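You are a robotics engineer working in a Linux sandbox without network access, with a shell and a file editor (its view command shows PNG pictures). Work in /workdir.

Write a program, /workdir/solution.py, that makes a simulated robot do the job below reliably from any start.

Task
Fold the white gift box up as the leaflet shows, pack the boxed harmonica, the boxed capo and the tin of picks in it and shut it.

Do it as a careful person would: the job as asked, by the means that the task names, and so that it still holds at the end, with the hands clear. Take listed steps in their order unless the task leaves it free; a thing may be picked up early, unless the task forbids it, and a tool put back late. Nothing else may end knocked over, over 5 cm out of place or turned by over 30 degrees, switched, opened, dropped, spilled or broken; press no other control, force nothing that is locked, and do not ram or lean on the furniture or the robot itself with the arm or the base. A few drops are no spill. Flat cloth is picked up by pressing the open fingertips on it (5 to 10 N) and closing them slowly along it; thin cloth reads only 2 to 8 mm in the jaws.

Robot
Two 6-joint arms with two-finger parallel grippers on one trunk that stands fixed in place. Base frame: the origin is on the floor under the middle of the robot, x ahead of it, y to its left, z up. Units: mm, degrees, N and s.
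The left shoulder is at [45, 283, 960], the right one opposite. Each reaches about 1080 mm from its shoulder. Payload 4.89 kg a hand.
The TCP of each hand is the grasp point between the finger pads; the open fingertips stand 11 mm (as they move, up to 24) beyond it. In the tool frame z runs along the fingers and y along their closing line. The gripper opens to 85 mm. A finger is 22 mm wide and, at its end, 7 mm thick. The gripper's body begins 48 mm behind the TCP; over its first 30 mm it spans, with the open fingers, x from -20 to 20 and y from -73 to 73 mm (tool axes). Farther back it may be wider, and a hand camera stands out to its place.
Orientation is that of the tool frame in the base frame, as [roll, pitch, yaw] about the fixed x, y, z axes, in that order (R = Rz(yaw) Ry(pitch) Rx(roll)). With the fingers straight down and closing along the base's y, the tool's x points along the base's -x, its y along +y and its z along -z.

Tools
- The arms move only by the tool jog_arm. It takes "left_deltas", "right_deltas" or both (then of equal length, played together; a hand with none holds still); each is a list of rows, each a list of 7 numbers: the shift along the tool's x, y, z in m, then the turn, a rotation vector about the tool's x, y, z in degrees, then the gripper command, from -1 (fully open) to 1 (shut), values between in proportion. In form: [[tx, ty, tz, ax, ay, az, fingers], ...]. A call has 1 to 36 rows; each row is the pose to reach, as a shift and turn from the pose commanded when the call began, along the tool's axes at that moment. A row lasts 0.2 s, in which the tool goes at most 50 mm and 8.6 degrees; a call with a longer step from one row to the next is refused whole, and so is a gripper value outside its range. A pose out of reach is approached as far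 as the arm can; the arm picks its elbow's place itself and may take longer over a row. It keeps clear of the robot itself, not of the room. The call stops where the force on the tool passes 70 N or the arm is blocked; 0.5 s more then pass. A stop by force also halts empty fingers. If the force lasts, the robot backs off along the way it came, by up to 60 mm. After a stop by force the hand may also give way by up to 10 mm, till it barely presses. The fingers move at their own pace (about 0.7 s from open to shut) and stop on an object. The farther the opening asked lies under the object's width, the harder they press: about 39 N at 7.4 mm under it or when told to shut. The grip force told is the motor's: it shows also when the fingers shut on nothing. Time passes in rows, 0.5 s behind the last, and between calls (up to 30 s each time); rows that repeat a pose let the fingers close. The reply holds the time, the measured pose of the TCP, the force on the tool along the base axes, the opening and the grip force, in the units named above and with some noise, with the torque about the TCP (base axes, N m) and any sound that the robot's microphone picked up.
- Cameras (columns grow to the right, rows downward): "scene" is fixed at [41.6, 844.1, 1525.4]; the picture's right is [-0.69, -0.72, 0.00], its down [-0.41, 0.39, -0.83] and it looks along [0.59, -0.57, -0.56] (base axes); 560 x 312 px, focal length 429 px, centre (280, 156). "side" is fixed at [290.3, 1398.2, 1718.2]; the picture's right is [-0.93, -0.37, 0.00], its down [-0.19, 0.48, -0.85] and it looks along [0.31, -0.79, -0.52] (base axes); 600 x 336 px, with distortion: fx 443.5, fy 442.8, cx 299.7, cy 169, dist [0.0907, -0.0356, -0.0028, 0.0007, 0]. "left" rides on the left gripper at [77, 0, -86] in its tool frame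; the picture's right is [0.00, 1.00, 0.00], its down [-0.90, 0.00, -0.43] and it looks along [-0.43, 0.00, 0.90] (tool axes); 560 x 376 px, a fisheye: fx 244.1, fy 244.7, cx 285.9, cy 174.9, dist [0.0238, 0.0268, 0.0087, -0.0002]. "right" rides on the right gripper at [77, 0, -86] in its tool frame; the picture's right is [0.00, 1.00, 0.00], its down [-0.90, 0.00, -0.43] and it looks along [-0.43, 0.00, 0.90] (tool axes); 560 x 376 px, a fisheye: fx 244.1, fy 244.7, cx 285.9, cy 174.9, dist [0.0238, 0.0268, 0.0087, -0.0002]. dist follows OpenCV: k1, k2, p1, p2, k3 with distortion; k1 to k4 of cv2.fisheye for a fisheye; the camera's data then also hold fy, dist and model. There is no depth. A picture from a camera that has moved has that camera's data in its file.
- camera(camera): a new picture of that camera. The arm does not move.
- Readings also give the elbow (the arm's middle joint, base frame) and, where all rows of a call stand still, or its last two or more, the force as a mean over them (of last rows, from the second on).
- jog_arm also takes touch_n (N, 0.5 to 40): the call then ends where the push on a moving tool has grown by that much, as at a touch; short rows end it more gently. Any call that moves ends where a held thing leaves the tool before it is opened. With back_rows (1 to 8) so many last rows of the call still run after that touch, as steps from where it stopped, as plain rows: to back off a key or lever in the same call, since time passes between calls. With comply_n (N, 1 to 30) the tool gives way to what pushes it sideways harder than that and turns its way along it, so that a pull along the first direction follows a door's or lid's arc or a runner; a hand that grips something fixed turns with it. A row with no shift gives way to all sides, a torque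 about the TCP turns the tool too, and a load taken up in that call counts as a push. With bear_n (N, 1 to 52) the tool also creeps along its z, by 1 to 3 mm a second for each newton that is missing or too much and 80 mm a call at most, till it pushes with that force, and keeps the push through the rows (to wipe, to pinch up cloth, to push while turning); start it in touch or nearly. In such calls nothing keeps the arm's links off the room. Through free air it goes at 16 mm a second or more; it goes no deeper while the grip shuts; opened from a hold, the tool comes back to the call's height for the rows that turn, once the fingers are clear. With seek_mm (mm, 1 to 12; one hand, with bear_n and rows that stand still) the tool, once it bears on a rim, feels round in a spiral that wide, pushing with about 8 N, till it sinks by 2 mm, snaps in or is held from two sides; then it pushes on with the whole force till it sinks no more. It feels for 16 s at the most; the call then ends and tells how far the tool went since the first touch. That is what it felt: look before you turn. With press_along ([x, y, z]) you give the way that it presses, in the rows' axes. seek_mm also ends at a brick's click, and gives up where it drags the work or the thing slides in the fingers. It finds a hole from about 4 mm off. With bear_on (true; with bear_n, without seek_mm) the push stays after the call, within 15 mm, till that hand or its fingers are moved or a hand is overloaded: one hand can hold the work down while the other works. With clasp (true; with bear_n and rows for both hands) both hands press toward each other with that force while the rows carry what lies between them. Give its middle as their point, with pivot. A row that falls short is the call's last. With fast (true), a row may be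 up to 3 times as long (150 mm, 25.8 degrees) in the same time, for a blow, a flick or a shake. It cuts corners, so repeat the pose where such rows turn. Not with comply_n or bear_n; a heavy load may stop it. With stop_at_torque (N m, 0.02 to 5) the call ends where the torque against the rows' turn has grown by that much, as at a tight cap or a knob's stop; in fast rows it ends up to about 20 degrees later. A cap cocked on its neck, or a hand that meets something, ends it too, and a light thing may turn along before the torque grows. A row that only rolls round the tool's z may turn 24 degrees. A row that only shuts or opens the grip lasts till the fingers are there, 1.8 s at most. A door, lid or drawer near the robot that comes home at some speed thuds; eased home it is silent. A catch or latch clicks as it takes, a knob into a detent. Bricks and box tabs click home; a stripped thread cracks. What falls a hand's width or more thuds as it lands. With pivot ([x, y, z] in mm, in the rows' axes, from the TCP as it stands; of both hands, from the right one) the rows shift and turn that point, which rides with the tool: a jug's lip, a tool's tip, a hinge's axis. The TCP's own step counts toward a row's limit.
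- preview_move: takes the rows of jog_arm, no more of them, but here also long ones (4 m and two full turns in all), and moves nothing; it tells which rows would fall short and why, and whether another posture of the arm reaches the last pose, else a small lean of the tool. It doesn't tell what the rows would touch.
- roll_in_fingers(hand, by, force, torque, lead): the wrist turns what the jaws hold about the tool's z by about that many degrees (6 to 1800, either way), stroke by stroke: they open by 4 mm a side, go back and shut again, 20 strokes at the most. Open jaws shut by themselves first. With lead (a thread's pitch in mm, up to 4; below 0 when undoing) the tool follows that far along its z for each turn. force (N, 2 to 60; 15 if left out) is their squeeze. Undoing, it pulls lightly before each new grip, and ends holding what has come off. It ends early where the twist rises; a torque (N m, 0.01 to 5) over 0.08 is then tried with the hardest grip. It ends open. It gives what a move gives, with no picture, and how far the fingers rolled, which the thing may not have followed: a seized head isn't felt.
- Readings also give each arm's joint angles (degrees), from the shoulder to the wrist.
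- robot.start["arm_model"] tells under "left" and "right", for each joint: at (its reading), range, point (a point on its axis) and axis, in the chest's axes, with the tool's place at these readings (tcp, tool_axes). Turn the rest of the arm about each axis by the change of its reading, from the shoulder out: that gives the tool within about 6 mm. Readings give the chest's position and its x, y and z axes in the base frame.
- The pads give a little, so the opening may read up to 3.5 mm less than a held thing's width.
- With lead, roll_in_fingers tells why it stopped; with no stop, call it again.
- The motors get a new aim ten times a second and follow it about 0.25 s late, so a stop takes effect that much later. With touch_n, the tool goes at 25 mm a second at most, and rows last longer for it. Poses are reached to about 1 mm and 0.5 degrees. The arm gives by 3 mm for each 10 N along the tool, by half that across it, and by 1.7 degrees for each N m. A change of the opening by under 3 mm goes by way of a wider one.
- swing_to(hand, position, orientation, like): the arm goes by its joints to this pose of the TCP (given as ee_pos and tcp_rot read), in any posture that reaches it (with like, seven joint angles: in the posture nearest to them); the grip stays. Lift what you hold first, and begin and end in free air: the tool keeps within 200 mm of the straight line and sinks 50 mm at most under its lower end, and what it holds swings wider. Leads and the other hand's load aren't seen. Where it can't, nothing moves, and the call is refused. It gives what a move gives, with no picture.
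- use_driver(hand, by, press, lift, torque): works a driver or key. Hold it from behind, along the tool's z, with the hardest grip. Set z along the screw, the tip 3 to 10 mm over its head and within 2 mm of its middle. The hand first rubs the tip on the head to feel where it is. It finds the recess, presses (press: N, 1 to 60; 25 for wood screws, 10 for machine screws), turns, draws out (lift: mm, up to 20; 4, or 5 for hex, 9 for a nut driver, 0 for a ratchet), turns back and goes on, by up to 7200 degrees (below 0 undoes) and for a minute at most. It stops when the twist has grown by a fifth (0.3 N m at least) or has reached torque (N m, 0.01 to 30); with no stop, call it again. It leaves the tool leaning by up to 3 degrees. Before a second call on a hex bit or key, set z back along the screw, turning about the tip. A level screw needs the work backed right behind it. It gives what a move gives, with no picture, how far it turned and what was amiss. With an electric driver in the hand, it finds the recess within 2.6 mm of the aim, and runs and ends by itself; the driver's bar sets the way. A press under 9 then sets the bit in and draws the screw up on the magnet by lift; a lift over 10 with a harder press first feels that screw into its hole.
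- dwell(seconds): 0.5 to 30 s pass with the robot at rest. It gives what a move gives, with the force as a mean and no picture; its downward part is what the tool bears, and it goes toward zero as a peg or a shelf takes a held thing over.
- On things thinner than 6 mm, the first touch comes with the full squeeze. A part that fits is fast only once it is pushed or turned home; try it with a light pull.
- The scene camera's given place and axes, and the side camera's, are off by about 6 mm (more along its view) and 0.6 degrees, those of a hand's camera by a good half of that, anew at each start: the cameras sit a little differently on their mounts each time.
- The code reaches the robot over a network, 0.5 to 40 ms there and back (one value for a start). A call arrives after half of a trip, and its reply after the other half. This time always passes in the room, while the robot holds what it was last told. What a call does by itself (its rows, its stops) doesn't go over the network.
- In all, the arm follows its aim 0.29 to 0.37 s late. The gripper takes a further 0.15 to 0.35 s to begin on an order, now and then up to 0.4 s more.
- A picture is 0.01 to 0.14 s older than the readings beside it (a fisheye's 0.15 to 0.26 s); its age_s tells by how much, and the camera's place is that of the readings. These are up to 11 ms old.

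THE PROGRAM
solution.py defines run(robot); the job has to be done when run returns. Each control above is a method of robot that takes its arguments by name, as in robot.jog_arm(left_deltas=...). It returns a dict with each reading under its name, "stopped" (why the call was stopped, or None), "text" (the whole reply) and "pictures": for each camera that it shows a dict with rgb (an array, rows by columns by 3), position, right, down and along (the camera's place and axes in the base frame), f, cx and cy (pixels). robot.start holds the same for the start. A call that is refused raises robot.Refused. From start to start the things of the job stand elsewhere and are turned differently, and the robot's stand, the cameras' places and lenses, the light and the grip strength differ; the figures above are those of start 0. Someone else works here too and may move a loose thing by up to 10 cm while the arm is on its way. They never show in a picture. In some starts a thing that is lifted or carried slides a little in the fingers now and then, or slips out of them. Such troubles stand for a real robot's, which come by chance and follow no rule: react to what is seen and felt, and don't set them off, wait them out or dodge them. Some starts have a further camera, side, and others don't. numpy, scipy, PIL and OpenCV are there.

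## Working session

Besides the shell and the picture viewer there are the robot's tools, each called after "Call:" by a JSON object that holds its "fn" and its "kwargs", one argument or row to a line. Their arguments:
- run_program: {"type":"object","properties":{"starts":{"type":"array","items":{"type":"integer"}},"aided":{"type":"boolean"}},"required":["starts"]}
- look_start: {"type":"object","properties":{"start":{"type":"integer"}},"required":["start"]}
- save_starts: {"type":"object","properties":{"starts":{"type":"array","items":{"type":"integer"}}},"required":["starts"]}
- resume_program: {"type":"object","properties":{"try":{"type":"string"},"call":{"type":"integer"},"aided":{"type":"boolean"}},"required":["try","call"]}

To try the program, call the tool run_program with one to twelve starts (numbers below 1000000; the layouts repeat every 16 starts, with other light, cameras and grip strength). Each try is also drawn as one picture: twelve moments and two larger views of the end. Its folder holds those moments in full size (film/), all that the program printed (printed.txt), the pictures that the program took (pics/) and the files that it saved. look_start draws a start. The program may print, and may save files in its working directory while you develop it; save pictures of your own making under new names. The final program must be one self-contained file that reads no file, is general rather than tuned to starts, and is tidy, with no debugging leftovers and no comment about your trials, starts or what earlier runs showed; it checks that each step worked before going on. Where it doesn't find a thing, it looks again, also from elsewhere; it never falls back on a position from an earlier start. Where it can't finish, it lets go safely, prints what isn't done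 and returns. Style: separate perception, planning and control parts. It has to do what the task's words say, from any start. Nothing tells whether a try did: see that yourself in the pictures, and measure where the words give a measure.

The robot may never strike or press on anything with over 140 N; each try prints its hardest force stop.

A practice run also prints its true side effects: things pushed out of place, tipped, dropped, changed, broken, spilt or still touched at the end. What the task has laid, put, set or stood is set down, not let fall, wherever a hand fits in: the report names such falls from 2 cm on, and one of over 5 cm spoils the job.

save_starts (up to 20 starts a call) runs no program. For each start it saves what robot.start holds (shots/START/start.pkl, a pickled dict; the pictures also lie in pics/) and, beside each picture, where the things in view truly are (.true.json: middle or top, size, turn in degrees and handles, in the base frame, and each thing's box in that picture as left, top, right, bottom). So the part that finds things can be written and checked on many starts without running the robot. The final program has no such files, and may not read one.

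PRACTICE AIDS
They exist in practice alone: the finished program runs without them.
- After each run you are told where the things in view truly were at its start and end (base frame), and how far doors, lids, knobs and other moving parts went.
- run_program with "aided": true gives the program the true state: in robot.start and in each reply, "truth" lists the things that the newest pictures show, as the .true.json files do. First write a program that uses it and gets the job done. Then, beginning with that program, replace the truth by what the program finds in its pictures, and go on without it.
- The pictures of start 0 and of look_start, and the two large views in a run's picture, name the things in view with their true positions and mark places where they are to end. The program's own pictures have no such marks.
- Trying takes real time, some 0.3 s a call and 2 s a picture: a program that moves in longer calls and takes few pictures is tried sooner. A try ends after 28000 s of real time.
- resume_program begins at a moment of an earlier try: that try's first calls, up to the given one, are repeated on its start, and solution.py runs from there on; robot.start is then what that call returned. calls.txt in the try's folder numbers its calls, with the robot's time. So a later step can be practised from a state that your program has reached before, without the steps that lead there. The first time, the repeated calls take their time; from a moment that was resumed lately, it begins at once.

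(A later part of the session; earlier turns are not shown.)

```bash
cd /workdir && wc -l dev/parts/* && cat dev/b
```

```text
   81 dev/parts/00_head.py
  112 dev/parts/10_shapes.py
  363 dev/parts/20_seeing.py
   16 dev/parts/25_eyes.py
  195 dev/parts/30_planning.py
  102 dev/parts/40_hands.py
   93 dev/parts/45_bench.py
  184 dev/parts/50_job.py
   99 dev/parts/50_setting.py
  230 dev/parts/55_folding.py
  127 dev/parts/60_packing.py
   77 dev/parts/70_shutting.py
 1679 total
#!/usr/bin/env python3
# b [to] | b final | b RUNDIR from to
import sys,glob,pickle,base64,zlib
a=sys.argv[1:]; src=''.join(open(f).read() for f in sorted(glob.glob('/workdir/dev/parts/*.py')))
if a!=['final']:
    first,state,fr,to=0,'',0,int(a[-1]) if a else 99
    if len(a)==3:
        d=glob.glob('/workdir/runs/'+a[0]+'*')[0]; fr=int(a[1]); first,st=pickle.load(open(f'{d}/state{fr}.pkl','rb')); state=base64.b64encode(zlib.compress(pickle.dumps(st))).decode()
        print('resume',d,'call',first)
    src+=f'\n_FIRST,_FROM,_TO,_STATE={first},{fr},{to},{state!r}\n'+open('/workdir/dev/tail.py').read()
open('/workdir/solution.py','w').write(src); compile(src,'solution.py','exec')
```

```bash
cd /workdir && cat dev/parts/00_head.py dev/parts/10_shapes.py
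```

```text
"""Fold the gift box as its leaflet shows, pack the harmonica, capo and tin, and shut it.

The file has five parts: the shapes of the things, perception, planning, control and the job.
Units are mm, degrees, N and s. The box frame has its origin on the table under the middle of
the box's floor, y toward the lid and z up.
"""
from dataclasses import dataclass, field

import cv2
import numpy as np
from scipy.ndimage import gaussian_filter1d
from scipy.optimize import least_squares
from scipy.spatial.transform import Rotation

HANDS = ("left", "right")
SIDE_OF = {"left": 1, "right": -1}
X, Y, UP = np.eye(3)
DOWN = np.diag([-1.0, 1.0, -1.0])  # fingers straight down, closing along y


class Unfinished(Exception):
    """A step of the job could not be done."""


def vec(*values):
    return np.array(values, float)


def unit(vectors):
    return vectors / (np.linalg.norm(vectors, axis=-1, keepdims=True) + 1e-12)


def cos(degrees):
    return np.cos(np.radians(degrees))


def sin(degrees):
    return np.sin(np.radians(degrees))


def turn(rotation_vector):
    return Rotation.from_rotvec(rotation_vector, degrees=True).as_matrix()


def turn_between(start, end):
    """The rotation vector, in the axes of start, that leads to end."""
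    return Rotation.from_matrix(start.T @ end).as_rotvec(degrees=True)


def wrap(angle, period=360):
    return (angle + period / 2) % period - period / 2


@dataclass(frozen=True)
class Frame:
    """A place and heading on the table."""

    x: float = 0.0
    y: float = 0.0
    z: float = 0.0
    yaw: float = 0.0

    @property
    def origin(self):
        return vec(self.x, self.y, self.z)

    @property
    def axes(self):
        c, s = cos(self.yaw), sin(self.yaw)
        return np.array([[c, -s, 0], [s, c, 0], [0, 0, 1]])

    def to_base(self, points):
        return np.asarray(points) @ self.axes.T + self.origin

    def from_base(self, points):
        return (np.asarray(points) - self.origin) @ self.axes

    def moved(self, x=0.0, y=0.0, yaw=0.0, z=0.0):
        return Frame(self.x + x, self.y + y, self.z + z, self.yaw + yaw)


# ---------------------------------------------------------------------------- shapes

CARD = 2.8
NEAR, FAR = -1, 1
FRONT, BACK = -1, 1


@dataclass(frozen=True)
class Panel:
    """A piece of the flat blank: what it hangs on, a point of that crease, the way out, its outline."""

    parent: str
    crease: tuple
    outward: tuple
    outline: tuple


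def paired(part, side):
    return f"{'near' if side == NEAR else 'far'} {part}"


def ear_of(side, end):
    return paired("front ear" if end == FRONT else "back ear", side)


def blank_panels():
    def symmetric(*half):
        return (*half, *((-x, y) for x, y in half[::-1]))

    panels = {
        "floor": Panel("", (0, 0), (0, 1), symmetric((81.5, -86.5), (81.5, 86.5))),
        "front wall": Panel("floor", (0, -86.5), (0, -1), symmetric((81, -86.5), (81, -139.5))),
        "wall top": Panel("front wall", (0, -139.5), (0, -1), symmetric((79, -139.5), (79, -146.3))),
        "inner wall": Panel("wall top", (0, -146.3), (0, -1), symmetric(
            (77, -146.3), (74.5, -196), (60, -196), (60, -199), (27, -199), (27, -196))),
        "back wall": Panel("floor", (0, 86.5), (0, 1), symmetric((79.7, 86.5), (79.7, 139.7))),
        "lid": Panel("back wall", (0, 139.7), (0, 1), symmetric((77, 139.7), (77, 302.8))),
        "flap": Panel("lid", (0, 302.8), (0, 1), symmetric((71, 302.8), (60, 347))),
    }
    wing = ((77, 147.5), (86, 149.5), (96, 156), (107, 170), (121, 195), (121, 279), (77, 296))
    ear = ((83, 83), (131, 83), (131, 125), (121.5, 142.7), (83, 142.7))
    for side in (NEAR, FAR):
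        panels[paired("side", side)] = Panel("floor", (81.5 * side, 0), (side, 0), tuple(
            (x * side, y) for x, y in ((81.5, -83), (132.7, -83), (132.7, 83), (81.5, 83))))
        panels[paired("wing", side)] = Panel("lid", (77 * side, 237), (side, 0), tuple((x * side, y) for x, y in wing))
        for end in (FRONT, BACK):
            panels[ear_of(side, end)] = Panel(paired("side", side), (106.5 * side, 83 * end), (0, end), tuple(
                (x * side, y * end) for x, y in ear))
    return panels


PANELS = blank_panels()


def lineage(name):
    """The panel and all that it hangs on."""
    return [name, *lineage(PANELS[name].parent)] if name else []


@dataclass
class Box:
    """Where the box stands and how far each crease is folded."""

    frame: Frame
    angles: dict = field(default_factory=dict)
    _placements: tuple = field(default=None, repr=False)

    def with_angles(self, angles):
        return Box(self.frame, {**self.angles, **angles})

    def placements(self):
        """For each panel, the rotation and shift that take it from the flat blank into the box frame."""
        if self._placements is None:
            placed = {"": (np.eye(3), CARD / 2 * UP)}
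            for name, panel in PANELS.items():
                rotation, shift = placed[panel.parent]
                (x, y), crease = panel.outward, vec(*panel.crease, 0)
                fold = turn(self.angles.get(name, 0) * vec(y, -x, 0))
                placed[name] = rotation @ fold, shift + rotation @ (crease - fold @ crease)
            self._placements = tuple(map(np.array, zip(*map(placed.get, PANELS))))
        return self._placements

    def place(self, numbers, points):
        """Where these points of the flat blank are, each on the panel of its number."""
        rotations, shifts = self.placements()
        return np.einsum("nij,nj->ni", rotations[numbers], points) + shifts[numbers]

    def spot(self, name, reach):
        """The point of a panel at this reach from its crease, the way out and the way its inside faces."""
        panel = PANELS[name]
        rotation, shift = (part[list(PANELS).index(name)] for part in self.placements())
        outward = rotation @ vec(*panel.outward, 0)
        return rotation @ vec(*panel.crease, 0) + shift + reach * outward, outward, rotation[:, 2]


@dataclass(frozen=True)
class Item:
    """A thing to pack: its width, length and height, and the colour of its wrapping."""

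    name: str
    size: tuple
    hue: float
    hue_range: float
    saturation: float


HARMONICA = Item("harmonica", (31, 105, 21), 355, 20, 0.35)
CAPO = Item("capo", (36, 75, 18), 47, 15, 0.42)
TIN = Item("tin of picks", (44, 44, 17), 180, 25, 0.28)
ITEMS = (TIN, HARMONICA, CAPO)
```

```bash
cd /workdir && ls -la dev/parts/ && grep -n "^def \|^class " dev/parts/50_job.py && cat dev/parts/20_seeing.py dev/parts/25_eyes.py
```

```text
total 116
drwxr-xr-x 2 agent agent  4096 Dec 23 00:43 .
drwxr-xr-x 3 agent agent  4096 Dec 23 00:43 ..
-rw-r--r-- 1 agent agent  2101 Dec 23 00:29 00_head.py
-rw-r--r-- 1 agent agent  4317 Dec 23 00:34 10_shapes.py
-rw-r--r-- 1 agent agent 18817 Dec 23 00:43 20_seeing.py
-rw-r--r-- 1 agent agent   477 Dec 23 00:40 25_eyes.py
-rw-r--r-- 1 agent agent  8688 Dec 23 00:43 30_planning.py
-rw-r--r-- 1 agent agent  4587 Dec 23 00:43 40_hands.py
-rw-r--r-- 1 agent agent  4285 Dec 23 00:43 45_bench.py
-rw-r--r-- 1 agent agent  9273 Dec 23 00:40 50_job.py
-rw-r--r-- 1 agent agent  4601 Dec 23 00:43 50_setting.py
-rw-r--r-- 1 agent agent 10769 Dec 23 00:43 55_folding.py
-rw-r--r-- 1 agent agent  6719 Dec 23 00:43 60_packing.py
-rw-r--r-- 1 agent agent  3525 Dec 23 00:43 70_shutting.py
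8:class Bench:
81:class Setting(Bench):
# ---------------------------------------------------------------------------- perception

TABLE_HEIGHTS = range(680, 821, 20)
BLOOM = 0.6  # pixels by which white card looks wider than it is
MOUNT_SPREAD = vec(3.5, 3.5, 3.5, 0.4, 0.4, 0.4)


class Picture:
    """A picture of a hand's fisheye camera."""

    def __init__(self, hand, data):
        self.hand = hand
        self.rgb = np.asarray(data["rgb"], np.float32)
        self.light = self.rgb.mean(axis=2)
        self.focal, self.centre, self.bend = vec(data["f"], data["fy"]), vec(data["cx"], data["cy"]), vec(*data["dist"])
        self.given = vec(*data["position"]), np.column_stack([data["right"], data["down"], data["along"]])
        self.position, self.axes = self.given

    def set_mount(self, mount):
        """Correct the camera's given pose by a shift and a turn in its own axes."""
        position, axes = self.given
        self.position, self.axes = position + axes @ mount[:3], axes @ turn(mount[3:])

    def project(self, points):
        local = (np.asarray(points) - self.position) @ self.axes
        radius = np.hypot(local[..., 0], local[..., 1]) + 1e-9
        angle = np.arctan2(radius, local[..., 2])
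        bent = angle * np.polyval([*self.bend[::-1], 1], np.minimum(angle, 1.3) ** 2)
        return self.centre + self.focal * local[..., :2] * (bent / radius)[..., None]

    def on_level(self, pixels, height):
        """The points at this height that the pixels show."""
        lens = np.array([[self.focal[0], 0, self.centre[0]], [0, self.focal[1], self.centre[1]], [0, 0, 1]])
        flat = cv2.fisheye.undistortPoints(np.reshape(pixels, (-1, 1, 2)).astype(float), lens, self.bend)
        rays = np.column_stack([flat[:, 0], np.ones(len(flat))]) @ self.axes.T
        return self.position + rays * ((height - self.position[2]) / rays[:, 2])[:, None]


def sampled(image, pixels):
    """The image at a grid of pixels, black outside of it."""
    pixels = pixels.astype(np.float32)
    return cv2.remap(image, pixels[..., 0], pixels[..., 1], cv2.INTER_LINEAR)


def level_grid(xs, ys, height):
    return np.stack([*np.meshgrid(xs, ys, indexing="ij"), np.full((len(xs), len(ys)), height)], axis=-1)


class Blank:
    """The flat blank as a map of its panels and as points along their rims."""

    CORNER = vec(-150, -220)

    def __init__(self):
        self.map = np.full((590, 300), -1, np.int16)
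        for number, panel in enumerate(PANELS.values()):
            cv2.fillPoly(self.map, [np.round((panel.outline - self.CORNER) * 16).astype(np.int32)], number, shift=4)
        rims = [(number, *rim) for number, panel in enumerate(PANELS.values()) for rim in self._rim(panel)]
        self.panel, self.point, self.outward = map(np.array, zip(*rims))
        beyond = self.point[:, None] + self.outward[:, None] * vec(2, 4, 7)[:, None]
        self.is_cut = (self.panel_at(beyond) < 0).all(axis=1)

    def panel_at(self, points):
        """The number of the panel at each point, or -1."""
        cells = np.round(np.clip(points[..., :2] - self.CORNER, 0, (299, 589))).astype(int)
        return self.map[cells[..., 1], cells[..., 0]]

    @staticmethod
    def _rim(panel):
        corners = np.array([(*corner, 0) for corner in panel.outline], float)
        following = np.roll(corners, -1, axis=0)
        winding = np.sign(np.cross(corners, following)[:, 2].sum())
        for start, end in zip(corners, following):
            length = np.linalg.norm(end - start)
            along, count = (end - start) / length, int((length - 2) // 5)
            for place in length / 2 + 5 * (np.arange(count) - (count - 1) / 2):
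                yield start + place * along, winding * np.cross(along, UP)


BLANK = Blank()


def find_blank(pictures, heights=TABLE_HEIGHTS):
    """The frame of the flat blank to within a few mm, by sliding its shape over the table."""
    cell, half, middle = 6, 52, vec(0, 74, 0)
    xs, ys = np.arange(150, 1450, cell), np.arange(-800, 800, cell)
    offsets = level_grid(*[np.arange(-half, half + 1) * cell] * 2, 0)
    shapes = {}
    for yaw in range(-180, 180, 4):
        inside = (BLANK.panel_at(Frame(yaw=yaw).from_base(offsets) + middle) >= 0).astype(np.float32)
        outer = cv2.dilate(inside, np.ones((5, 5))) - inside
        inner = inside - cv2.erode(inside, np.ones((5, 5)))
        shapes[yaw] = (inner / inner.sum() + inside / inside.sum()) / 2 - outer / outer.sum()
    best_score, best = 0.45, None
    for height in heights:
        lights = np.array([sampled(p.light, p.project(level_grid(xs, ys, height))) for p in pictures])
        white = np.clip((lights / np.percentile(lights, 99) - 0.55) / 0.25, 0, 1)
        white = (white.sum(axis=0) / np.maximum((lights > 50).sum(axis=0), 1)).astype(np.float32)
        for yaw, shape in shapes.items():
            _, score, _, (column, row) = cv2.minMaxLoc(cv2.matchTemplate(white, shape, cv2.TM_CCORR))
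            if score > best_score:
                origin = Frame(xs[row + half], ys[column + half], height, yaw).to_base(-middle)
                best_score, best = score, Frame(*origin, yaw)
    return best


class Edges:
    """The rims of a box at which a picture should go from white card to something darker."""

    def __init__(self, box, picture, names=PANELS):
        self.picture = picture
        rotations, shifts = box.placements()
        eye = box.frame.from_base(picture.position)
        chosen = np.flatnonzero(np.isin(BLANK.panel, [list(PANELS).index(name) for name in names]))
        panel = BLANK.panel[chosen]
        sight = unit(np.einsum("nij,ni->nj", rotations[panel], eye - shifts[panel]) - BLANK.point[chosen])
        flat = BLANK.point[chosen] + np.outer(np.sign(sight[:, 2]), UP) * CARD / 2
        outward = BLANK.outward[chosen]

        def crossings(points):
            """For each panel and point, where between the eye (0) and the point (1) the panel lies."""
            start = np.einsum("pij,pi->pj", rotations, eye - shifts)[:, None]
            end = np.einsum("pij,pni->pnj", rotations, box.place(panel, points) - shifts[:, None])
            share = start[..., 2] / (start[..., 2] - end[..., 2] + 1e-9)
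            met = BLANK.panel_at(start + share[..., None] * (end - start)) == np.arange(len(PANELS))[:, None]
            return np.where(met & (share > 0) & (np.arange(len(PANELS))[:, None] != panel), share, np.inf)

        hidden = (crossings(flat - 3 * outward) < 0.99).any(axis=0)
        on_table = np.isinf(crossings(flat + 5 * outward)).all(axis=0) & np.isinf(crossings(flat + 2.5 * outward)).all(axis=0)
        shows_cut = BLANK.is_cut[chosen] & ((sight * outward).sum(axis=1) > 0.5)
        keep = ~hidden & (on_table | shows_cut) & (np.abs(sight[:, 2]) > 0.12)
        self.panel, self.flat = panel[keep], flat[keep]
        self.start = self.pixels(box)
        along = self.pixels(box, np.cross(outward[keep], UP)) - self.start
        across = unit(along[:, ::-1] * (1, -1))
        self.across = across * np.sign((across * (self.pixels(box, outward[keep]) - self.start)).sum(axis=1))[:, None]

    def pixels(self, box, offset=0):
        return self.picture.project(box.frame.to_base(box.place(self.panel, self.flat + offset)))

    def steepness(self, reach):
        """The offsets in pixels across the rims, and the share by which the light falls at each."""
        offsets = np.arange(-reach - 4, reach + 4.1, 0.5)
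        if not len(self.panel):
            return offsets[8:-8], np.zeros((0, len(offsets) - 16))
        light = sampled(self.picture.light, self.start[:, None] + self.across[:, None] * offsets[:, None])
        fall = -4 * gaussian_filter1d(light, 1.6, axis=1, order=1)[:, 8:-8]
        inside, outside = light[:, 4:-12], np.minimum(light[:, 12:-4], light[:, 16:])
        plausible = (inside > 90) & (outside > 0.2 * inside)
        return offsets[8:-8], np.where(plausible, fall / (light.max(axis=1, keepdims=True) + 20), 0)

    def search(self, reach):
        """Find each rim in the picture, within this many pixels."""
        offsets, fall = self.steepness(reach + 0.5)
        offsets, before, peak, after = offsets[1:-1], fall[:, :-2], fall[:, 1:-1], fall[:, 2:]
        is_peak = (peak > 0.06) & (peak >= before) & (peak >= after) & (np.minimum(before, after) > 0)
        merit = is_peak * (np.minimum(peak, 0.25) * (1 - 0.5 * (offsets / reach) ** 2) + 0.3 * peak)
        best = np.arange(len(merit)), merit.argmax(axis=1)
        self.found = is_peak[best]
        self.offset = (offsets + 0.25 * (after - before) / np.maximum(2 * peak - before - after, 1e-6))[best]
        return self

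    def misses(self, box):
        """How many pixels the found rims lie outside of those of this box."""
        return (self.offset - ((self.pixels(box) - self.start) * self.across).sum(axis=1))[self.found]


def fit_edges(pictures, model, spread, reaches, names=PANELS):
    """Fit model(values) -> box to the pictures; the values are expected within about spread of zero.

    Gives the box and the number of rim points that it meets.
    """
    spread = np.append(spread, 0.25)
    values = np.zeros(len(spread))
    for reach in reaches:
        box = model(values[:-1])
        edges = [Edges(box, picture, names).search(reach) for picture in pictures]

        def misses(trial):
            box = model(trial[:-1])
            return np.concatenate([rims.misses(box) for rims in edges]) - BLOOM - trial[-1]

        def cost(trial):
            off = misses(trial) / (0.25 + reach / 8)
            return np.concatenate([0.5 * np.sign(off) * np.sqrt(np.log1p(off ** 2)), trial / spread])

        values = least_squares(cost, values, x_scale=spread, max_nfev=15).x
    return model(values[:-1]), int((np.abs(misses(values)) < 1).sum())


def calibrate(pictures, frame, height_spread):
    """Find the flat blank exactly, and with it how the two cameras sit on their hands."""
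    mounts = {}

    def model(values):
        mounts.update(zip(HANDS, values[4:].reshape(2, 6)))
        for picture in pictures:
            picture.set_mount(mounts[picture.hand])
        return Box(frame.moved(*values[:4]))

    box, met = fit_edges(pictures, model, [10, 10, 3, height_spread, *MOUNT_SPREAD, *MOUNT_SPREAD], (14, 10, 6, 3, 2))
    return box, mounts, met


def search_frame(box, pictures, names, span):
    """The box, moved by up to span to where its rims best part white from dark."""
    steps = np.linspace(-span, span, 2 * int(span / 6) + 1)
    shifts = level_grid(steps, steps, 0).reshape(-1, 1, 3)
    edges = [Edges(box, picture, names) for picture in pictures]
    best_score, best = -np.inf, box
    for yaw in np.linspace(-span / 4, span / 4, 2 * int(span / 12) + 1):
        frame, score = box.frame.moved(yaw=yaw), np.zeros(len(shifts))
        for rims in (rims for rims in edges if len(rims.panel)):
            pixels = rims.picture.project(frame.to_base(box.place(rims.panel, rims.flat)) + shifts)
            inside, outside = (sampled(rims.picture.light, pixels + way * 5 * rims.across) for way in (-1, 1))
            score += np.where(outside > 0.2 * inside, np.clip(1 - outside / (inside + 1), 0, 0.3), 0).sum(axis=1)
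        if score.max() > best_score:
            best_score, best = score.max(), Box(frame.moved(*shifts[score.argmax(), 0, :2]), box.angles)
    return best


def search_angle(box, pictures, name, low, high, names):
    """The box with this crease at the angle at which the named panels' rims show best."""
    def score(candidate):
        falls = np.concatenate([Edges(candidate, picture, names).steepness(2)[1][:, 2:].max(axis=1) for picture in pictures])
        return np.clip(falls, 0, 0.2).sum() / (len(falls) + 15)

    return max((box.with_angles({name: angle}) for angle in np.arange(low, high + 1, 2)), key=score)


def track_box(box, pictures, ranges, span=0):
    """Find the box anew. The creases in ranges may lie anywhere in theirs; the others have moved little."""
    def panels_without(creases):
        return [name for name in PANELS if not set(creases) & set(lineage(name))]

    def refined(box, creases, reaches, names):
        def model(values):
            angles = {name: box.angles[name] + change for name, change in zip(creases, values[3:])}
            return Box(box.frame.moved(*values[:3]), {**box.angles, **angles})

        return fit_edges(pictures, model, [4, 4, 1.5] + [2] * len(creases), reaches, names)

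    steady = panels_without(ranges)
    if span:
        box = search_frame(box, pictures, steady, span)
    box, _ = refined(box, [], (9, 5), steady)
    for index, (name, (low, high)) in enumerate(ranges.items()):
        carried = [panel for panel in panels_without(list(ranges)[index + 1:]) if name in lineage(panel)]
        box = search_angle(box, pictures, name, low, high, carried)
    return refined(box, [name for name, angle in box.angles.items() if abs(angle) > 4], (4, 2), PANELS)


class Table:
    """Where the table top is bare, and where its near edge runs."""

    CELL = 4
    XS, YS = np.arange(400, 1200, CELL), np.arange(-700, 700, CELL)

    def __init__(self, pictures, blank):
        self.height = blank.frame.z
        self.grid = grid = level_grid(self.XS, self.YS, self.height)
        covered = (BLANK.panel_at(blank.frame.from_base(grid)) >= 0).astype(np.uint8)
        around = (cv2.dilate(covered, np.ones((31, 31))) > cv2.dilate(covered, np.ones((7, 7)))) & (grid[..., 0] > blank.frame.x)
        bare_votes, other_votes = np.zeros((2, *covered.shape))
        for picture in pictures:
            colours = cv2.blur(sampled(picture.rgb, picture.project(grid)), (2, 2))
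            light = colours.mean(axis=2)
            tint = colours / (light[..., None] + 1)
            steep = picture.position[2] - self.height > 0.6 * np.linalg.norm(grid - picture.position, axis=2)
            shown = cv2.erode(((light > 42) & steep).astype(np.uint8), np.ones((3, 3))) > 0
            if (around & shown).sum() > 300:
                bare = np.linalg.norm(tint - np.median(tint[around & shown], axis=0), axis=2) < 0.09
                bare &= light < 1.45 * np.median(light[around & shown])
                bare_votes += bare & shown
                other_votes += ~bare & shown
        self.bare = bare_votes > 0.4 * other_votes
        self.other = (other_votes > 0) & ~self.bare & (covered == 0)

    def near_edge(self):
        """The x of the edge that faces the robot, or None."""
        starts = [self.XS[row] - self.CELL / 2
                  for bare, other in zip(self.bare.T, self.other.T) for row in range(6, len(bare) - 8)
                  if bare[row:row + 8].all() and other[row - 6:row].all() and not bare[:row].sum() > 10]
        return float(np.median(starts)) if len(starts) > 20 else None

    def things_besides(self, sightings, edge):
        """Points of the table that are taken by anything but the blank and these items."""
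        other = cv2.morphologyEx(self.other.astype(np.uint8), cv2.MORPH_OPEN, np.ones((5, 5))) > 0
        return self.grid[other & ~self._under(sightings, 20) & (self.grid[..., 0] > edge + 10)]

    def room_without(self, gone, added):
        """A function that tells how far points are from anything but bare table, after some items have moved."""
        bare = (self.bare | self._under(gone, 12)) & ~self._under(added, 0)
        room = cv2.distanceTransform(bare.astype(np.uint8), cv2.DIST_L2, 5) * self.CELL

        def room_at(points):
            cells = np.clip((points - self.grid[0, 0])[:, :2] / self.CELL, 0, np.subtract(room.shape, 1))
            return room[tuple(np.round(cells).astype(int).T)]

        return room_at

    def forget(self, sighting):
        self.bare |= self._under([sighting], 12)

    def _under(self, sightings, margin):
        under = np.zeros_like(self.bare)
        for sighting in sightings:
            under |= (np.abs(sighting.frame.from_base(self.grid)[..., :2]) < vec(*sighting.size[:2]) / 2 + margin).all(axis=2)
        return under


@dataclass
class Sighting:
    """An item as it lies: the middle of its foot, its width, length and height, and how well that fits."""

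    frame: Frame
    size: tuple
    misfit: float = 0.0

    def corners(self):
        return self.frame.to_base(np.array(list(np.ndindex(2, 2, 2))) * self.size - vec(*self.size[:2], 0) / 2)


def coloured_patches(picture, item):
    """The outlines of the patches that have the item's colour."""
    hue, saturation, value = cv2.cvtColor(cv2.GaussianBlur(picture.rgb, (0, 0), 0.7), cv2.COLOR_RGB2HSV).transpose(2, 0, 1)
    mask = (np.abs(wrap(hue - item.hue)) < item.hue_range) & (saturation > item.saturation) & (value > 18)
    mask = cv2.morphologyEx(mask.astype(np.uint8), cv2.MORPH_CLOSE, np.ones((5, 5)))
    outlines, _ = cv2.findContours(mask, cv2.RETR_EXTERNAL, cv2.CHAIN_APPROX_SIMPLE)
    return [outline[:, 0].astype(float) for outline in outlines if cv2.contourArea(outline) > 120]


def find_item(picture, item, level):
    """The item where it lies on this level, on whichever face, or None."""
    directions = np.array([(cos(angle), sin(angle)) for angle in range(0, 360, 10)]).T
    sightings = []
    for outline in coloured_patches(picture, item):
        extent = (outline @ directions).max(axis=0) + 0.5
        for height in set(item.size):
            width, length = sorted(np.delete(item.size, item.size.index(height)))
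            ground = picture.on_level(outline, level + 0.6 * height)[:, :2]
            (x, y), sides, yaw = cv2.minAreaRect(ground.astype(np.float32))
            if not (0.7 * length < max(sides) < length + 2.5 * height and 0.7 * width < min(sides) < width + 2.5 * height):
                continue

            def misses(place):
                corners = Sighting(Frame(*place[:2], level, place[2]), (width, length, height)).corners()
                return (picture.project(corners) @ directions).max(axis=0) - extent

            fit = min((least_squares(misses, (x, y, yaw + more), loss="soft_l1") for more in (0, 90)), key=lambda fit: fit.cost)
            frame = Frame(*fit.x[:2], level, wrap(fit.x[2], 180))
            misfit = np.sqrt(np.mean(fit.fun ** 2)) * np.linalg.norm(frame.origin - picture.position) / picture.focal[0]
            sightings.append(Sighting(frame, (width, length, height), misfit * (1 if height == item.size[2] else 1.5)))
    return min((sighting for sighting in sightings if sighting.misfit < 3.3), key=lambda s: s.misfit, default=None)


def best_sighting(pictures, item, level):
    """The sighting that is nearest and fits best, or None."""
    sightings = [((1 + sighting.misfit) * np.linalg.norm(picture.position - sighting.frame.origin) ** 2, sighting)
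                 for picture in pictures if (sighting := find_item(picture, item, level))]
    return min(sightings, key=lambda pair: pair[0], default=(0, None))[1]


class Eyes:
    """Takes pictures with the hands' cameras and keeps what is known about their mounts."""

    def __init__(self, robot):
        self.robot = robot
        self.mounts = {hand: np.zeros(6) for hand in HANDS}

    def take(self, hand):
        return self.adopt(hand, self.robot.camera(camera=hand))

    def adopt(self, hand, reply):
        picture = Picture(hand, reply["pictures"][hand])
        picture.set_mount(self.mounts[hand])
        return picture
```

```bash
cd /workdir && cat dev/parts/30_planning.py dev/parts/40_hands.py dev/parts/45_bench.py
```

```text
# ---------------------------------------------------------------------------- planning

TIP = 24  # from the TCP to the end of the shut fingers
FINGER = 11  # half of a finger's width
PAD_GIVE = 0.9  # by which a fingertip sinks in at a light touch
FULL_OPENING = 85
EDGE_TO_MIDDLE = 95  # so that the near side and wing overhang the table and can be lifted from below
WORK_ROOM = ((30, -232, 386), (180, -150, 300))  # half width, front and back of what the fingers need
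PACKED_AT = {TIN: (25, 45), HARMONICA: (-30, 0), CAPO: (25, -28)}


def attitude(yaw=0, x=0, y=0):
    """Fingers down and turned by yaw, then leaned about x and about y."""
    return turn(y * Y) @ turn(x * X) @ turn(yaw * UP) @ DOWN


def lengthwise(hand, lean=0):
    """Fingers closing across the box, with the camera and any lean toward the arm's own side."""
    return attitude(-90 * SIDE_OF[hand], -lean * SIDE_OF[hand])


def heading(axes):
    """The yaw of an attitude."""
    return np.degrees(np.arctan2(-axes[1, 0], -axes[0, 0]))


def spare_reach(hand, tip, axes):
    """How much farther the arm could stretch at this pose in the base frame."""
    side, fingers = SIDE_OF[hand], axes[:, 2]
    wrist = tip - 266 * fingers - vec(60, 420 * side, 960)
    heading = np.degrees(np.arctan2(wrist[1], wrist[0]) + side * np.arcsin(134 / np.hypot(*wrist[:2])))
    ahead = vec(cos(heading), sin(heading), 0)
    wrist = wrist - 100 * unit(np.cross(fingers, np.cross(UP, ahead)))
    return 817 - np.hypot(wrist @ ahead, wrist[2])


def lean_to_reach(hand, frame, tip, axes):
    """By how much the fingers have to point away from the robot for the arm to get there."""
    return next((lean for lean in range(30)
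                 if spare_reach(hand, frame.to_base(tip), turn(-lean * Y) @ frame.axes @ axes) > 10), 30)


def within_reach(hand, frame, tip, axes):
    return frame.axes.T @ turn(-lean_to_reach(hand, frame, tip, axes) * Y) @ frame.axes @ axes


def against(point, normal, axes):
    """Where the tip is when the shut fingers just touch a face at this point."""
    corners = np.array([(x, side * y, z) for x in (-FINGER, FINGER) for side in (-1, 1)
                        for y, z in ((6.5, 0), (11, -6))]) @ axes.T
    heights = corners @ normal
    weights = np.exp(heights.min() - heights)
    contact = weights @ corners / weights.sum()
    return point - contact + normal * (contact @ normal - heights.min())


def behind(box, name, reach, axes):
    """The pose at which the shut fingers touch a panel's outside."""
    point, _, inside = box.spot(name, reach)
    return against(point - CARD / 2 * inside, -inside, axes), axes


def finger_length(opening):
    """How far the fingers end beyond the TCP."""
    return 11 + 57 * (np.sqrt(1 - (opening / 114 - 0.1045) ** 2) - 0.766)


def length_of(name):
    panel = PANELS[name]
    return max((np.array(panel.outline) - panel.crease) @ panel.outward)


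def bending_tip(name, angle, slant):
    """Where a finger that leans out by slant has to be to hold a panel of the flat blank at this angle."""
    crease, out, _ = Box(Frame()).spot(name, 0)
    way, outside = out * cos(angle) + UP * sin(angle), out * sin(angle) - UP * cos(angle)
    shaft, face = out * sin(slant) + UP * cos(slant), out * cos(slant) - UP * sin(slant)
    if angle <= 90 - slant:
        corner = crease + (length_of(name) - 1.5) * way + CARD / 2 * outside - 10 * shaft
    else:
        corner = crease + (length_of(name) - 9) * way + CARD / 2 * outside + UP
    tip = corner + FINGER * face
    return tip if slant > 20 else np.maximum(tip, vec(-np.inf, -np.inf, 4.4))


def ear_tip(side, end, angle, axes):
    """Where the fingers have to be to hold the ear of a standing side at this angle."""
    way, outside = vec(-side * sin(angle), end * cos(angle), 0), vec(side * cos(angle), end * sin(angle), 0)
    girth = np.abs(outside @ axes) @ vec(FINGER, 8.5, 0)
    return vec(81.5 * side, 83 * end, 7.5) + 34 * way + (CARD / 2 + girth) * outside


def front_angles(wall, roll):
    """The front wall at this angle, with the inner wall rolled by that much over its two creases."""
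    return {"front wall": wall, "wall top": 0.55 * roll, "inner wall": 0.45 * roll}


def rolling_pad(box, wall, roll):
    """Where the end of an upright finger has to be to hold the front like that."""
    box = box.with_angles(front_angles(wall, roll))
    if wall + roll > 90:
        return behind(box, "inner wall", 36, DOWN)[0]
    edge, _, inside = box.spot("inner wall", 48)
    return np.maximum(edge - CARD / 2 * inside - vec(0, 11, 18), vec(-np.inf, -np.inf, 1.5))


def leading_pad_at(point, opening):
    """The pose of the upright hand whose finger on the lid's side ends at this point."""
    return point - vec(0, opening / 2, TIP - finger_length(opening)), DOWN, opening


def straddling(box, lid, opening=80):
    """The open hand across the back corner: one finger behind the back wall, the other on the lid."""
    lower = vec(0, 86.5 + CARD / 2, 32)
    crease, way, inside = box.with_angles({"back wall": 90, "lid": lid}).spot("lid", 0)
    gap = crease - CARD / 2 * inside - lower
    across = gap + way * (np.sqrt((gap @ way) ** 2 - gap @ gap + opening ** 2) - gap @ way)
    axes = attitude(x=-np.degrees(np.arctan2(across[2], -across[1])))
    return lower + across / 2 + axes[:, 2] * (TIP - finger_length(opening)), axes, opening


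def frames_between(start, end, count):
    return [start.moved(*share * (end.origin - start.origin)[:2], share * wrap(end.yaw - start.yaw))
            for share in np.linspace(0, 1, count)]


def footprint(sighting, beside, ahead):
    """Points that cover an item's foot and a margin beside it and off its ends."""
    half_width, half_length = sighting.size[0] / 2 + beside, sighting.size[1] / 2 + ahead
    points = level_grid(np.linspace(-half_width, half_width, 7), np.linspace(-half_length, half_length, 11), 0)
    return sighting.frame.to_base(points.reshape(-1, 3))


def in_the_way(points, start, end):
    """For each point, whether the blank passes over it on its way or the fingers need that place."""
    x, y, _ = end.from_base(points).T
    needed = [(np.abs(x) < half_width) & (front < y) & (y < back) for half_width, front, back in WORK_ROOM]
    swept = [BLANK.panel_at(frame.from_base(points)) >= 0 for frame in frames_between(start, end, 10)[1:]]
    return np.any(needed + swept, axis=0)


def items_in_the_way(places, start, end):
    return [item for item, place in places.items() if in_the_way(footprint(place, 8, 8), start, end).any()]


def choose_work_place(table, edge, blank, places):
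    """Squarely at the table's edge, clear of other things, and where the fewest items have to give way."""
    others = table.things_besides(places.values(), edge)

    def cost(frame):
        return 3 * in_the_way(others, blank, frame).sum() + 100 * len(items_in_the_way(places, blank, frame)) + abs(frame.y + 80)

    return min((Frame(edge + EDGE_TO_MIDDLE, y, blank.z) for y in range(-115, -49, 5)), key=cost)


def choose_aside(hand, place, room, start, end):
    """The nearest bare spot within reach where an item is out of the way."""
    shifts = level_grid(*[np.arange(-200, 201, 10)] * 2, 0).reshape(-1, 3)
    for shift in sorted(shifts, key=np.linalg.norm):
        aside = Sighting(place.frame.moved(*shift[:2]), place.size)
        if (room(footprint(aside, 20, 8)).min() > 4 and not in_the_way(footprint(aside, 18, 18), start, end).any()
                and lean_to_reach(hand, aside.frame, 6 * UP, DOWN) < 4):
            return aside
    return None


def is_in_box(place, box):
    return bool((np.abs(box.frame.from_base(place.frame.origin)[:2]) < 85).all())


def lies_well(place, box):
    """Whether an item is on the box's floor and clear of the wings' way down."""
    return bool((np.abs(box.frame.from_base(place.corners())) < (72, 77, 48)).all())


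def hand_for(place, box):
    return "left" if box.frame.from_base(place.frame.origin)[1] > 90 else "right"


def choose_grip(hand, place, room):
    """The item's frame and size as the hand takes it: the fingers close along that frame's x."""
    width, length, height = place.size
    turns = (0, 90) if width == length else (0,)
    frame = max((place.frame.moved(yaw=more) for more in turns),
                key=lambda frame: min(room(frame.to_base(np.outer((-1, 1), X) * (width / 2 + 14))).min(), 20))
    middle = 45 * SIDE_OF[hand]
    return Sighting(frame.moved(yaw=middle + wrap(frame.yaw - middle, 180) - frame.yaw), place.size)


def lid_summit(box):
    """The highest point of the lid with its wings and flap."""
    points = box.place(BLANK.panel, BLANK.point)
    return points[points[:, 2].argmax()]


# ---------------------------------------------------------------------------- control

TRIES = 4
ROW_TIME = 0.2
ROWS_PER_CALL = 36
ROW_TURN = 8.3


class Hands:
    """Leads the fingertips along paths and reads what they feel.

    A path is a list of (tip, axes) or (tip, axes, opening) in some frame. The tip is where the
    fingers end when they are shut.
    """

    def __init__(self, robot):
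        self.robot = robot
        self.reading = robot.start
        self.aim = {hand: self.pose(hand) for hand in HANDS}
        self.opening = {hand: min(self.width(hand), FULL_OPENING) for hand in HANDS}
        self.heard = []

    def pose(self, hand, frame=Frame()):
        axes = Rotation.from_euler("xyz", self.reading[f"{hand}_tcp_rot"], degrees=True).as_matrix()
        tip = self.reading[f"{hand}_ee_pos"] + TIP * axes[:, 2]
        return frame.from_base(tip), frame.axes.T @ axes

    def tip(self, hand, frame=Frame()):
        return self.pose(hand, frame)[0]

    def force(self, hand, frame=Frame()):
        force = self.reading.get(f"{hand}_mean force", self.reading[f"{hand}_wrist_force"])
        return np.asarray(force) @ frame.axes

    def width(self, hand):
        return self.reading[f"{hand}_gripper_width"]

    def move(self, hand, frame, path, **options):
        return self.move_together(frame, {hand: path}, **options)

    def move_together(self, frame, paths, speed=200, rest=0, **feel):
        """Play the paths side by side, then rest for some rows. True unless the robot stopped them."""
        steps = self._steps(frame, paths, speed * ROW_TIME)
        steps += steps[-1:] * rest
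        for first in range(0, len(steps), ROWS_PER_CALL):
            part = steps[first:first + ROWS_PER_CALL]
            rows = {f"{hand}_deltas": [self._row(hand, *step[hand]) for step in part] for hand in paths}
            self._take(self.robot.jog_arm(**rows, **feel))
            stopped = self.reading["stopped"]
            for hand in paths:
                tip, axes, self.opening[hand] = part[-1][hand]
                self.aim[hand] = self.pose(hand) if stopped or "bear_n" in feel else (tip, axes)
            self._trust_free_hands()
            if stopped:
                return False
        return True

    def stay(self, hand, rows=3, opening=None, **feel):
        """Keep the pose, to feel the mean force or to work the fingers."""
        opening = self.opening[hand] if opening is None else opening
        return self.move(hand, Frame(), [(*self.aim[hand], opening)], rest=rows - 1, **feel)

    def wait(self, seconds):
        while seconds > 0:
            self._take(self.robot.dwell(seconds=float(np.clip(seconds, 0.5, 30))))
            seconds -= 30

    def _take(self, reading):
        self.reading = reading
        self.heard += [line for line in reading["text"].splitlines() if line.startswith("heard")]

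    def _trust_free_hands(self):
        """A hand that nothing pushes is where it was told to be, whatever the bookkeeping says."""
        for hand in HANDS:
            if np.linalg.norm(self.force(hand)) < 2.5 and np.linalg.norm(self.tip(hand) - self.aim[hand][0]) > 3.5:
                self.aim[hand] = self.pose(hand)

    def _steps(self, frame, paths, stride):
        now = {hand: (*self.aim[hand], self.opening[hand]) for hand in paths}
        steps = []
        for index in range(max(map(len, paths.values()))):
            goal = {}
            for hand, path in paths.items():
                tip, axes, *opening = path[min(index, len(path) - 1)]
                goal[hand] = (frame.to_base(tip), frame.axes @ axes, opening[0] if opening else now[hand][2])
            shift = {hand: goal[hand][0] - now[hand][0] for hand in paths}
            twist = {hand: turn_between(now[hand][1], goal[hand][1]) for hand in paths}
            count = 1 + int(max(max(np.linalg.norm(shift[hand]) / stride, np.linalg.norm(twist[hand]) / ROW_TURN)
                                for hand in paths))
            for share in np.arange(1, count + 1) / count:
                steps.append({hand: (now[hand][0] + share * shift[hand], now[hand][1] @ turn(share * twist[hand]),
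                                     goal[hand][2]) for hand in paths})
            now = goal
        return steps

    def _row(self, hand, tip, axes, opening):
        tip0, axes0 = self.aim[hand]
        shift = (tip - TIP * axes[:, 2] - tip0 + TIP * axes0[:, 2]) @ axes0
        fingers = np.clip(1 - 2 * opening / FULL_OPENING, -1, 1)
        return [float(value) for value in (*shift / 1000, *turn_between(axes0, axes), fingers)]


class Bench:
    """The hands, the eyes and what is known of the things, with the moves that all steps share.

    Poses are in the box frame unless another frame is given.
    """

    def __init__(self, robot):
        self.hands, self.eyes = Hands(robot), Eyes(robot)
        self.box = self.table = self.holder = None
        self.places = {}

    def angle(self, name):
        return self.box.angles.get(name, 0)

    def tip(self, hand):
        return self.hands.tip(hand, self.box.frame)

    def force(self, hand):
        return self.hands.force(hand, self.box.frame)

    def go(self, hand, path, **options):
        return self.hands.move(hand, self.box.frame, path, **options)

    def reachable(self, hand, tip, axes, *opening):
        return (tip, within_reach(hand, self.box.frame, tip, axes), *opening)

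    def clear_height(self, hand):
        """A height at which the fingertips pass over what stands on this hand's side."""
        return max(110, lid_summit(self.box)[2] + 30) if hand == "left" else 110

    def travel(self, hand, tip, axes, opening, height=None, frame=None):
        """Go up, across and down to a pose through free air."""
        if frame:
            tip, axes = self.box.frame.from_base(frame.to_base(tip)), self.box.frame.axes.T @ frame.axes @ axes
        height = height or self.clear_height(hand)
        start, start_axes = self.hands.pose(hand, self.box.frame)
        up, over = (vec(*point[:2], max(point[2], height)) for point in (start, tip))
        path = [self.reachable(hand, up, start_axes), self.reachable(hand, over, axes, opening), self.reachable(hand, tip, axes)]
        if abs(heading(axes) - heading(start_axes)) > 120:
            path.insert(1, self.reachable(hand, (up + over) / 2, attitude((heading(axes) + heading(start_axes)) / 2)))
        if not self.go(hand, path, rest=1):
            raise Unfinished(f"the {hand} hand met something on its way")

    def touch_down(self, hand, point, axes):
        """Lower the shut fingers onto a point. Gives by how much they stopped above it."""
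        resting = against(point, UP, axes)[2]
        above = np.inf
        for _ in range(TRIES):
            self.go(hand, [(vec(*point[:2], resting - 6), axes)], speed=20, touch_n=3)
            before, above = above, self.tip(hand)[2] - resting
            if above < 1.5 or before - above < 0.7:
                break
        return above

    def hold(self, hand, point, force, lean=33):
        """Pin the box down with the shut fingers; the push stays while the other hand works."""
        self.let_go()
        axes = within_reach(hand, self.box.frame, point, lengthwise(hand, lean))
        self.travel(hand, point + 20 * UP, axes, 0)
        if abs(self.touch_down(hand, point, axes)) > 8:
            raise Unfinished("the box is not under the hand that should hold it")
        self.holder = hand
        self.hands.stay(hand, 17, bear_n=force, bear_on=True, press_along=(-self.hands.aim[hand][1][2]).tolist())
        if self.force(hand)[2] < 0.6 * force:
            raise Unfinished("the box cannot be held down")

    def let_go(self):
        if self.holder:
            tip, axes = self.hands.pose(self.holder)
            self.hands.move(self.holder, Frame(), [(tip + 45 * UP, axes)], rest=1)
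            self.hands.aim[self.holder] = self.hands.pose(self.holder)
            self.holder = None

    def look(self, hand, y, ranges=None):
        """Look down on the box and bring its place and the angles in ranges up to date."""
        height = max(160, self.clear_height(hand))
        for x, back, up in ((0, 0, 0), (-40, 0, 25), (0, 50, 50)):
            self.travel(hand, vec(x, y + back * SIDE_OF[hand], height + up), lengthwise(hand), FULL_OPENING)
            if self.glance(ranges):
                return
        raise Unfinished("the box cannot be made out")

    def glance(self, ranges=None, hands=HANDS):
        """Bring the box up to date from where the hands are. False if it does not show well enough."""
        pictures = [self.eyes.take(hand) for hand in hands]
        for span in (0, 36, 110):
            box, met = track_box(self.box, pictures, ranges or {}, span)
            if met >= 90:
                self.box = box
                return True
        return False
```

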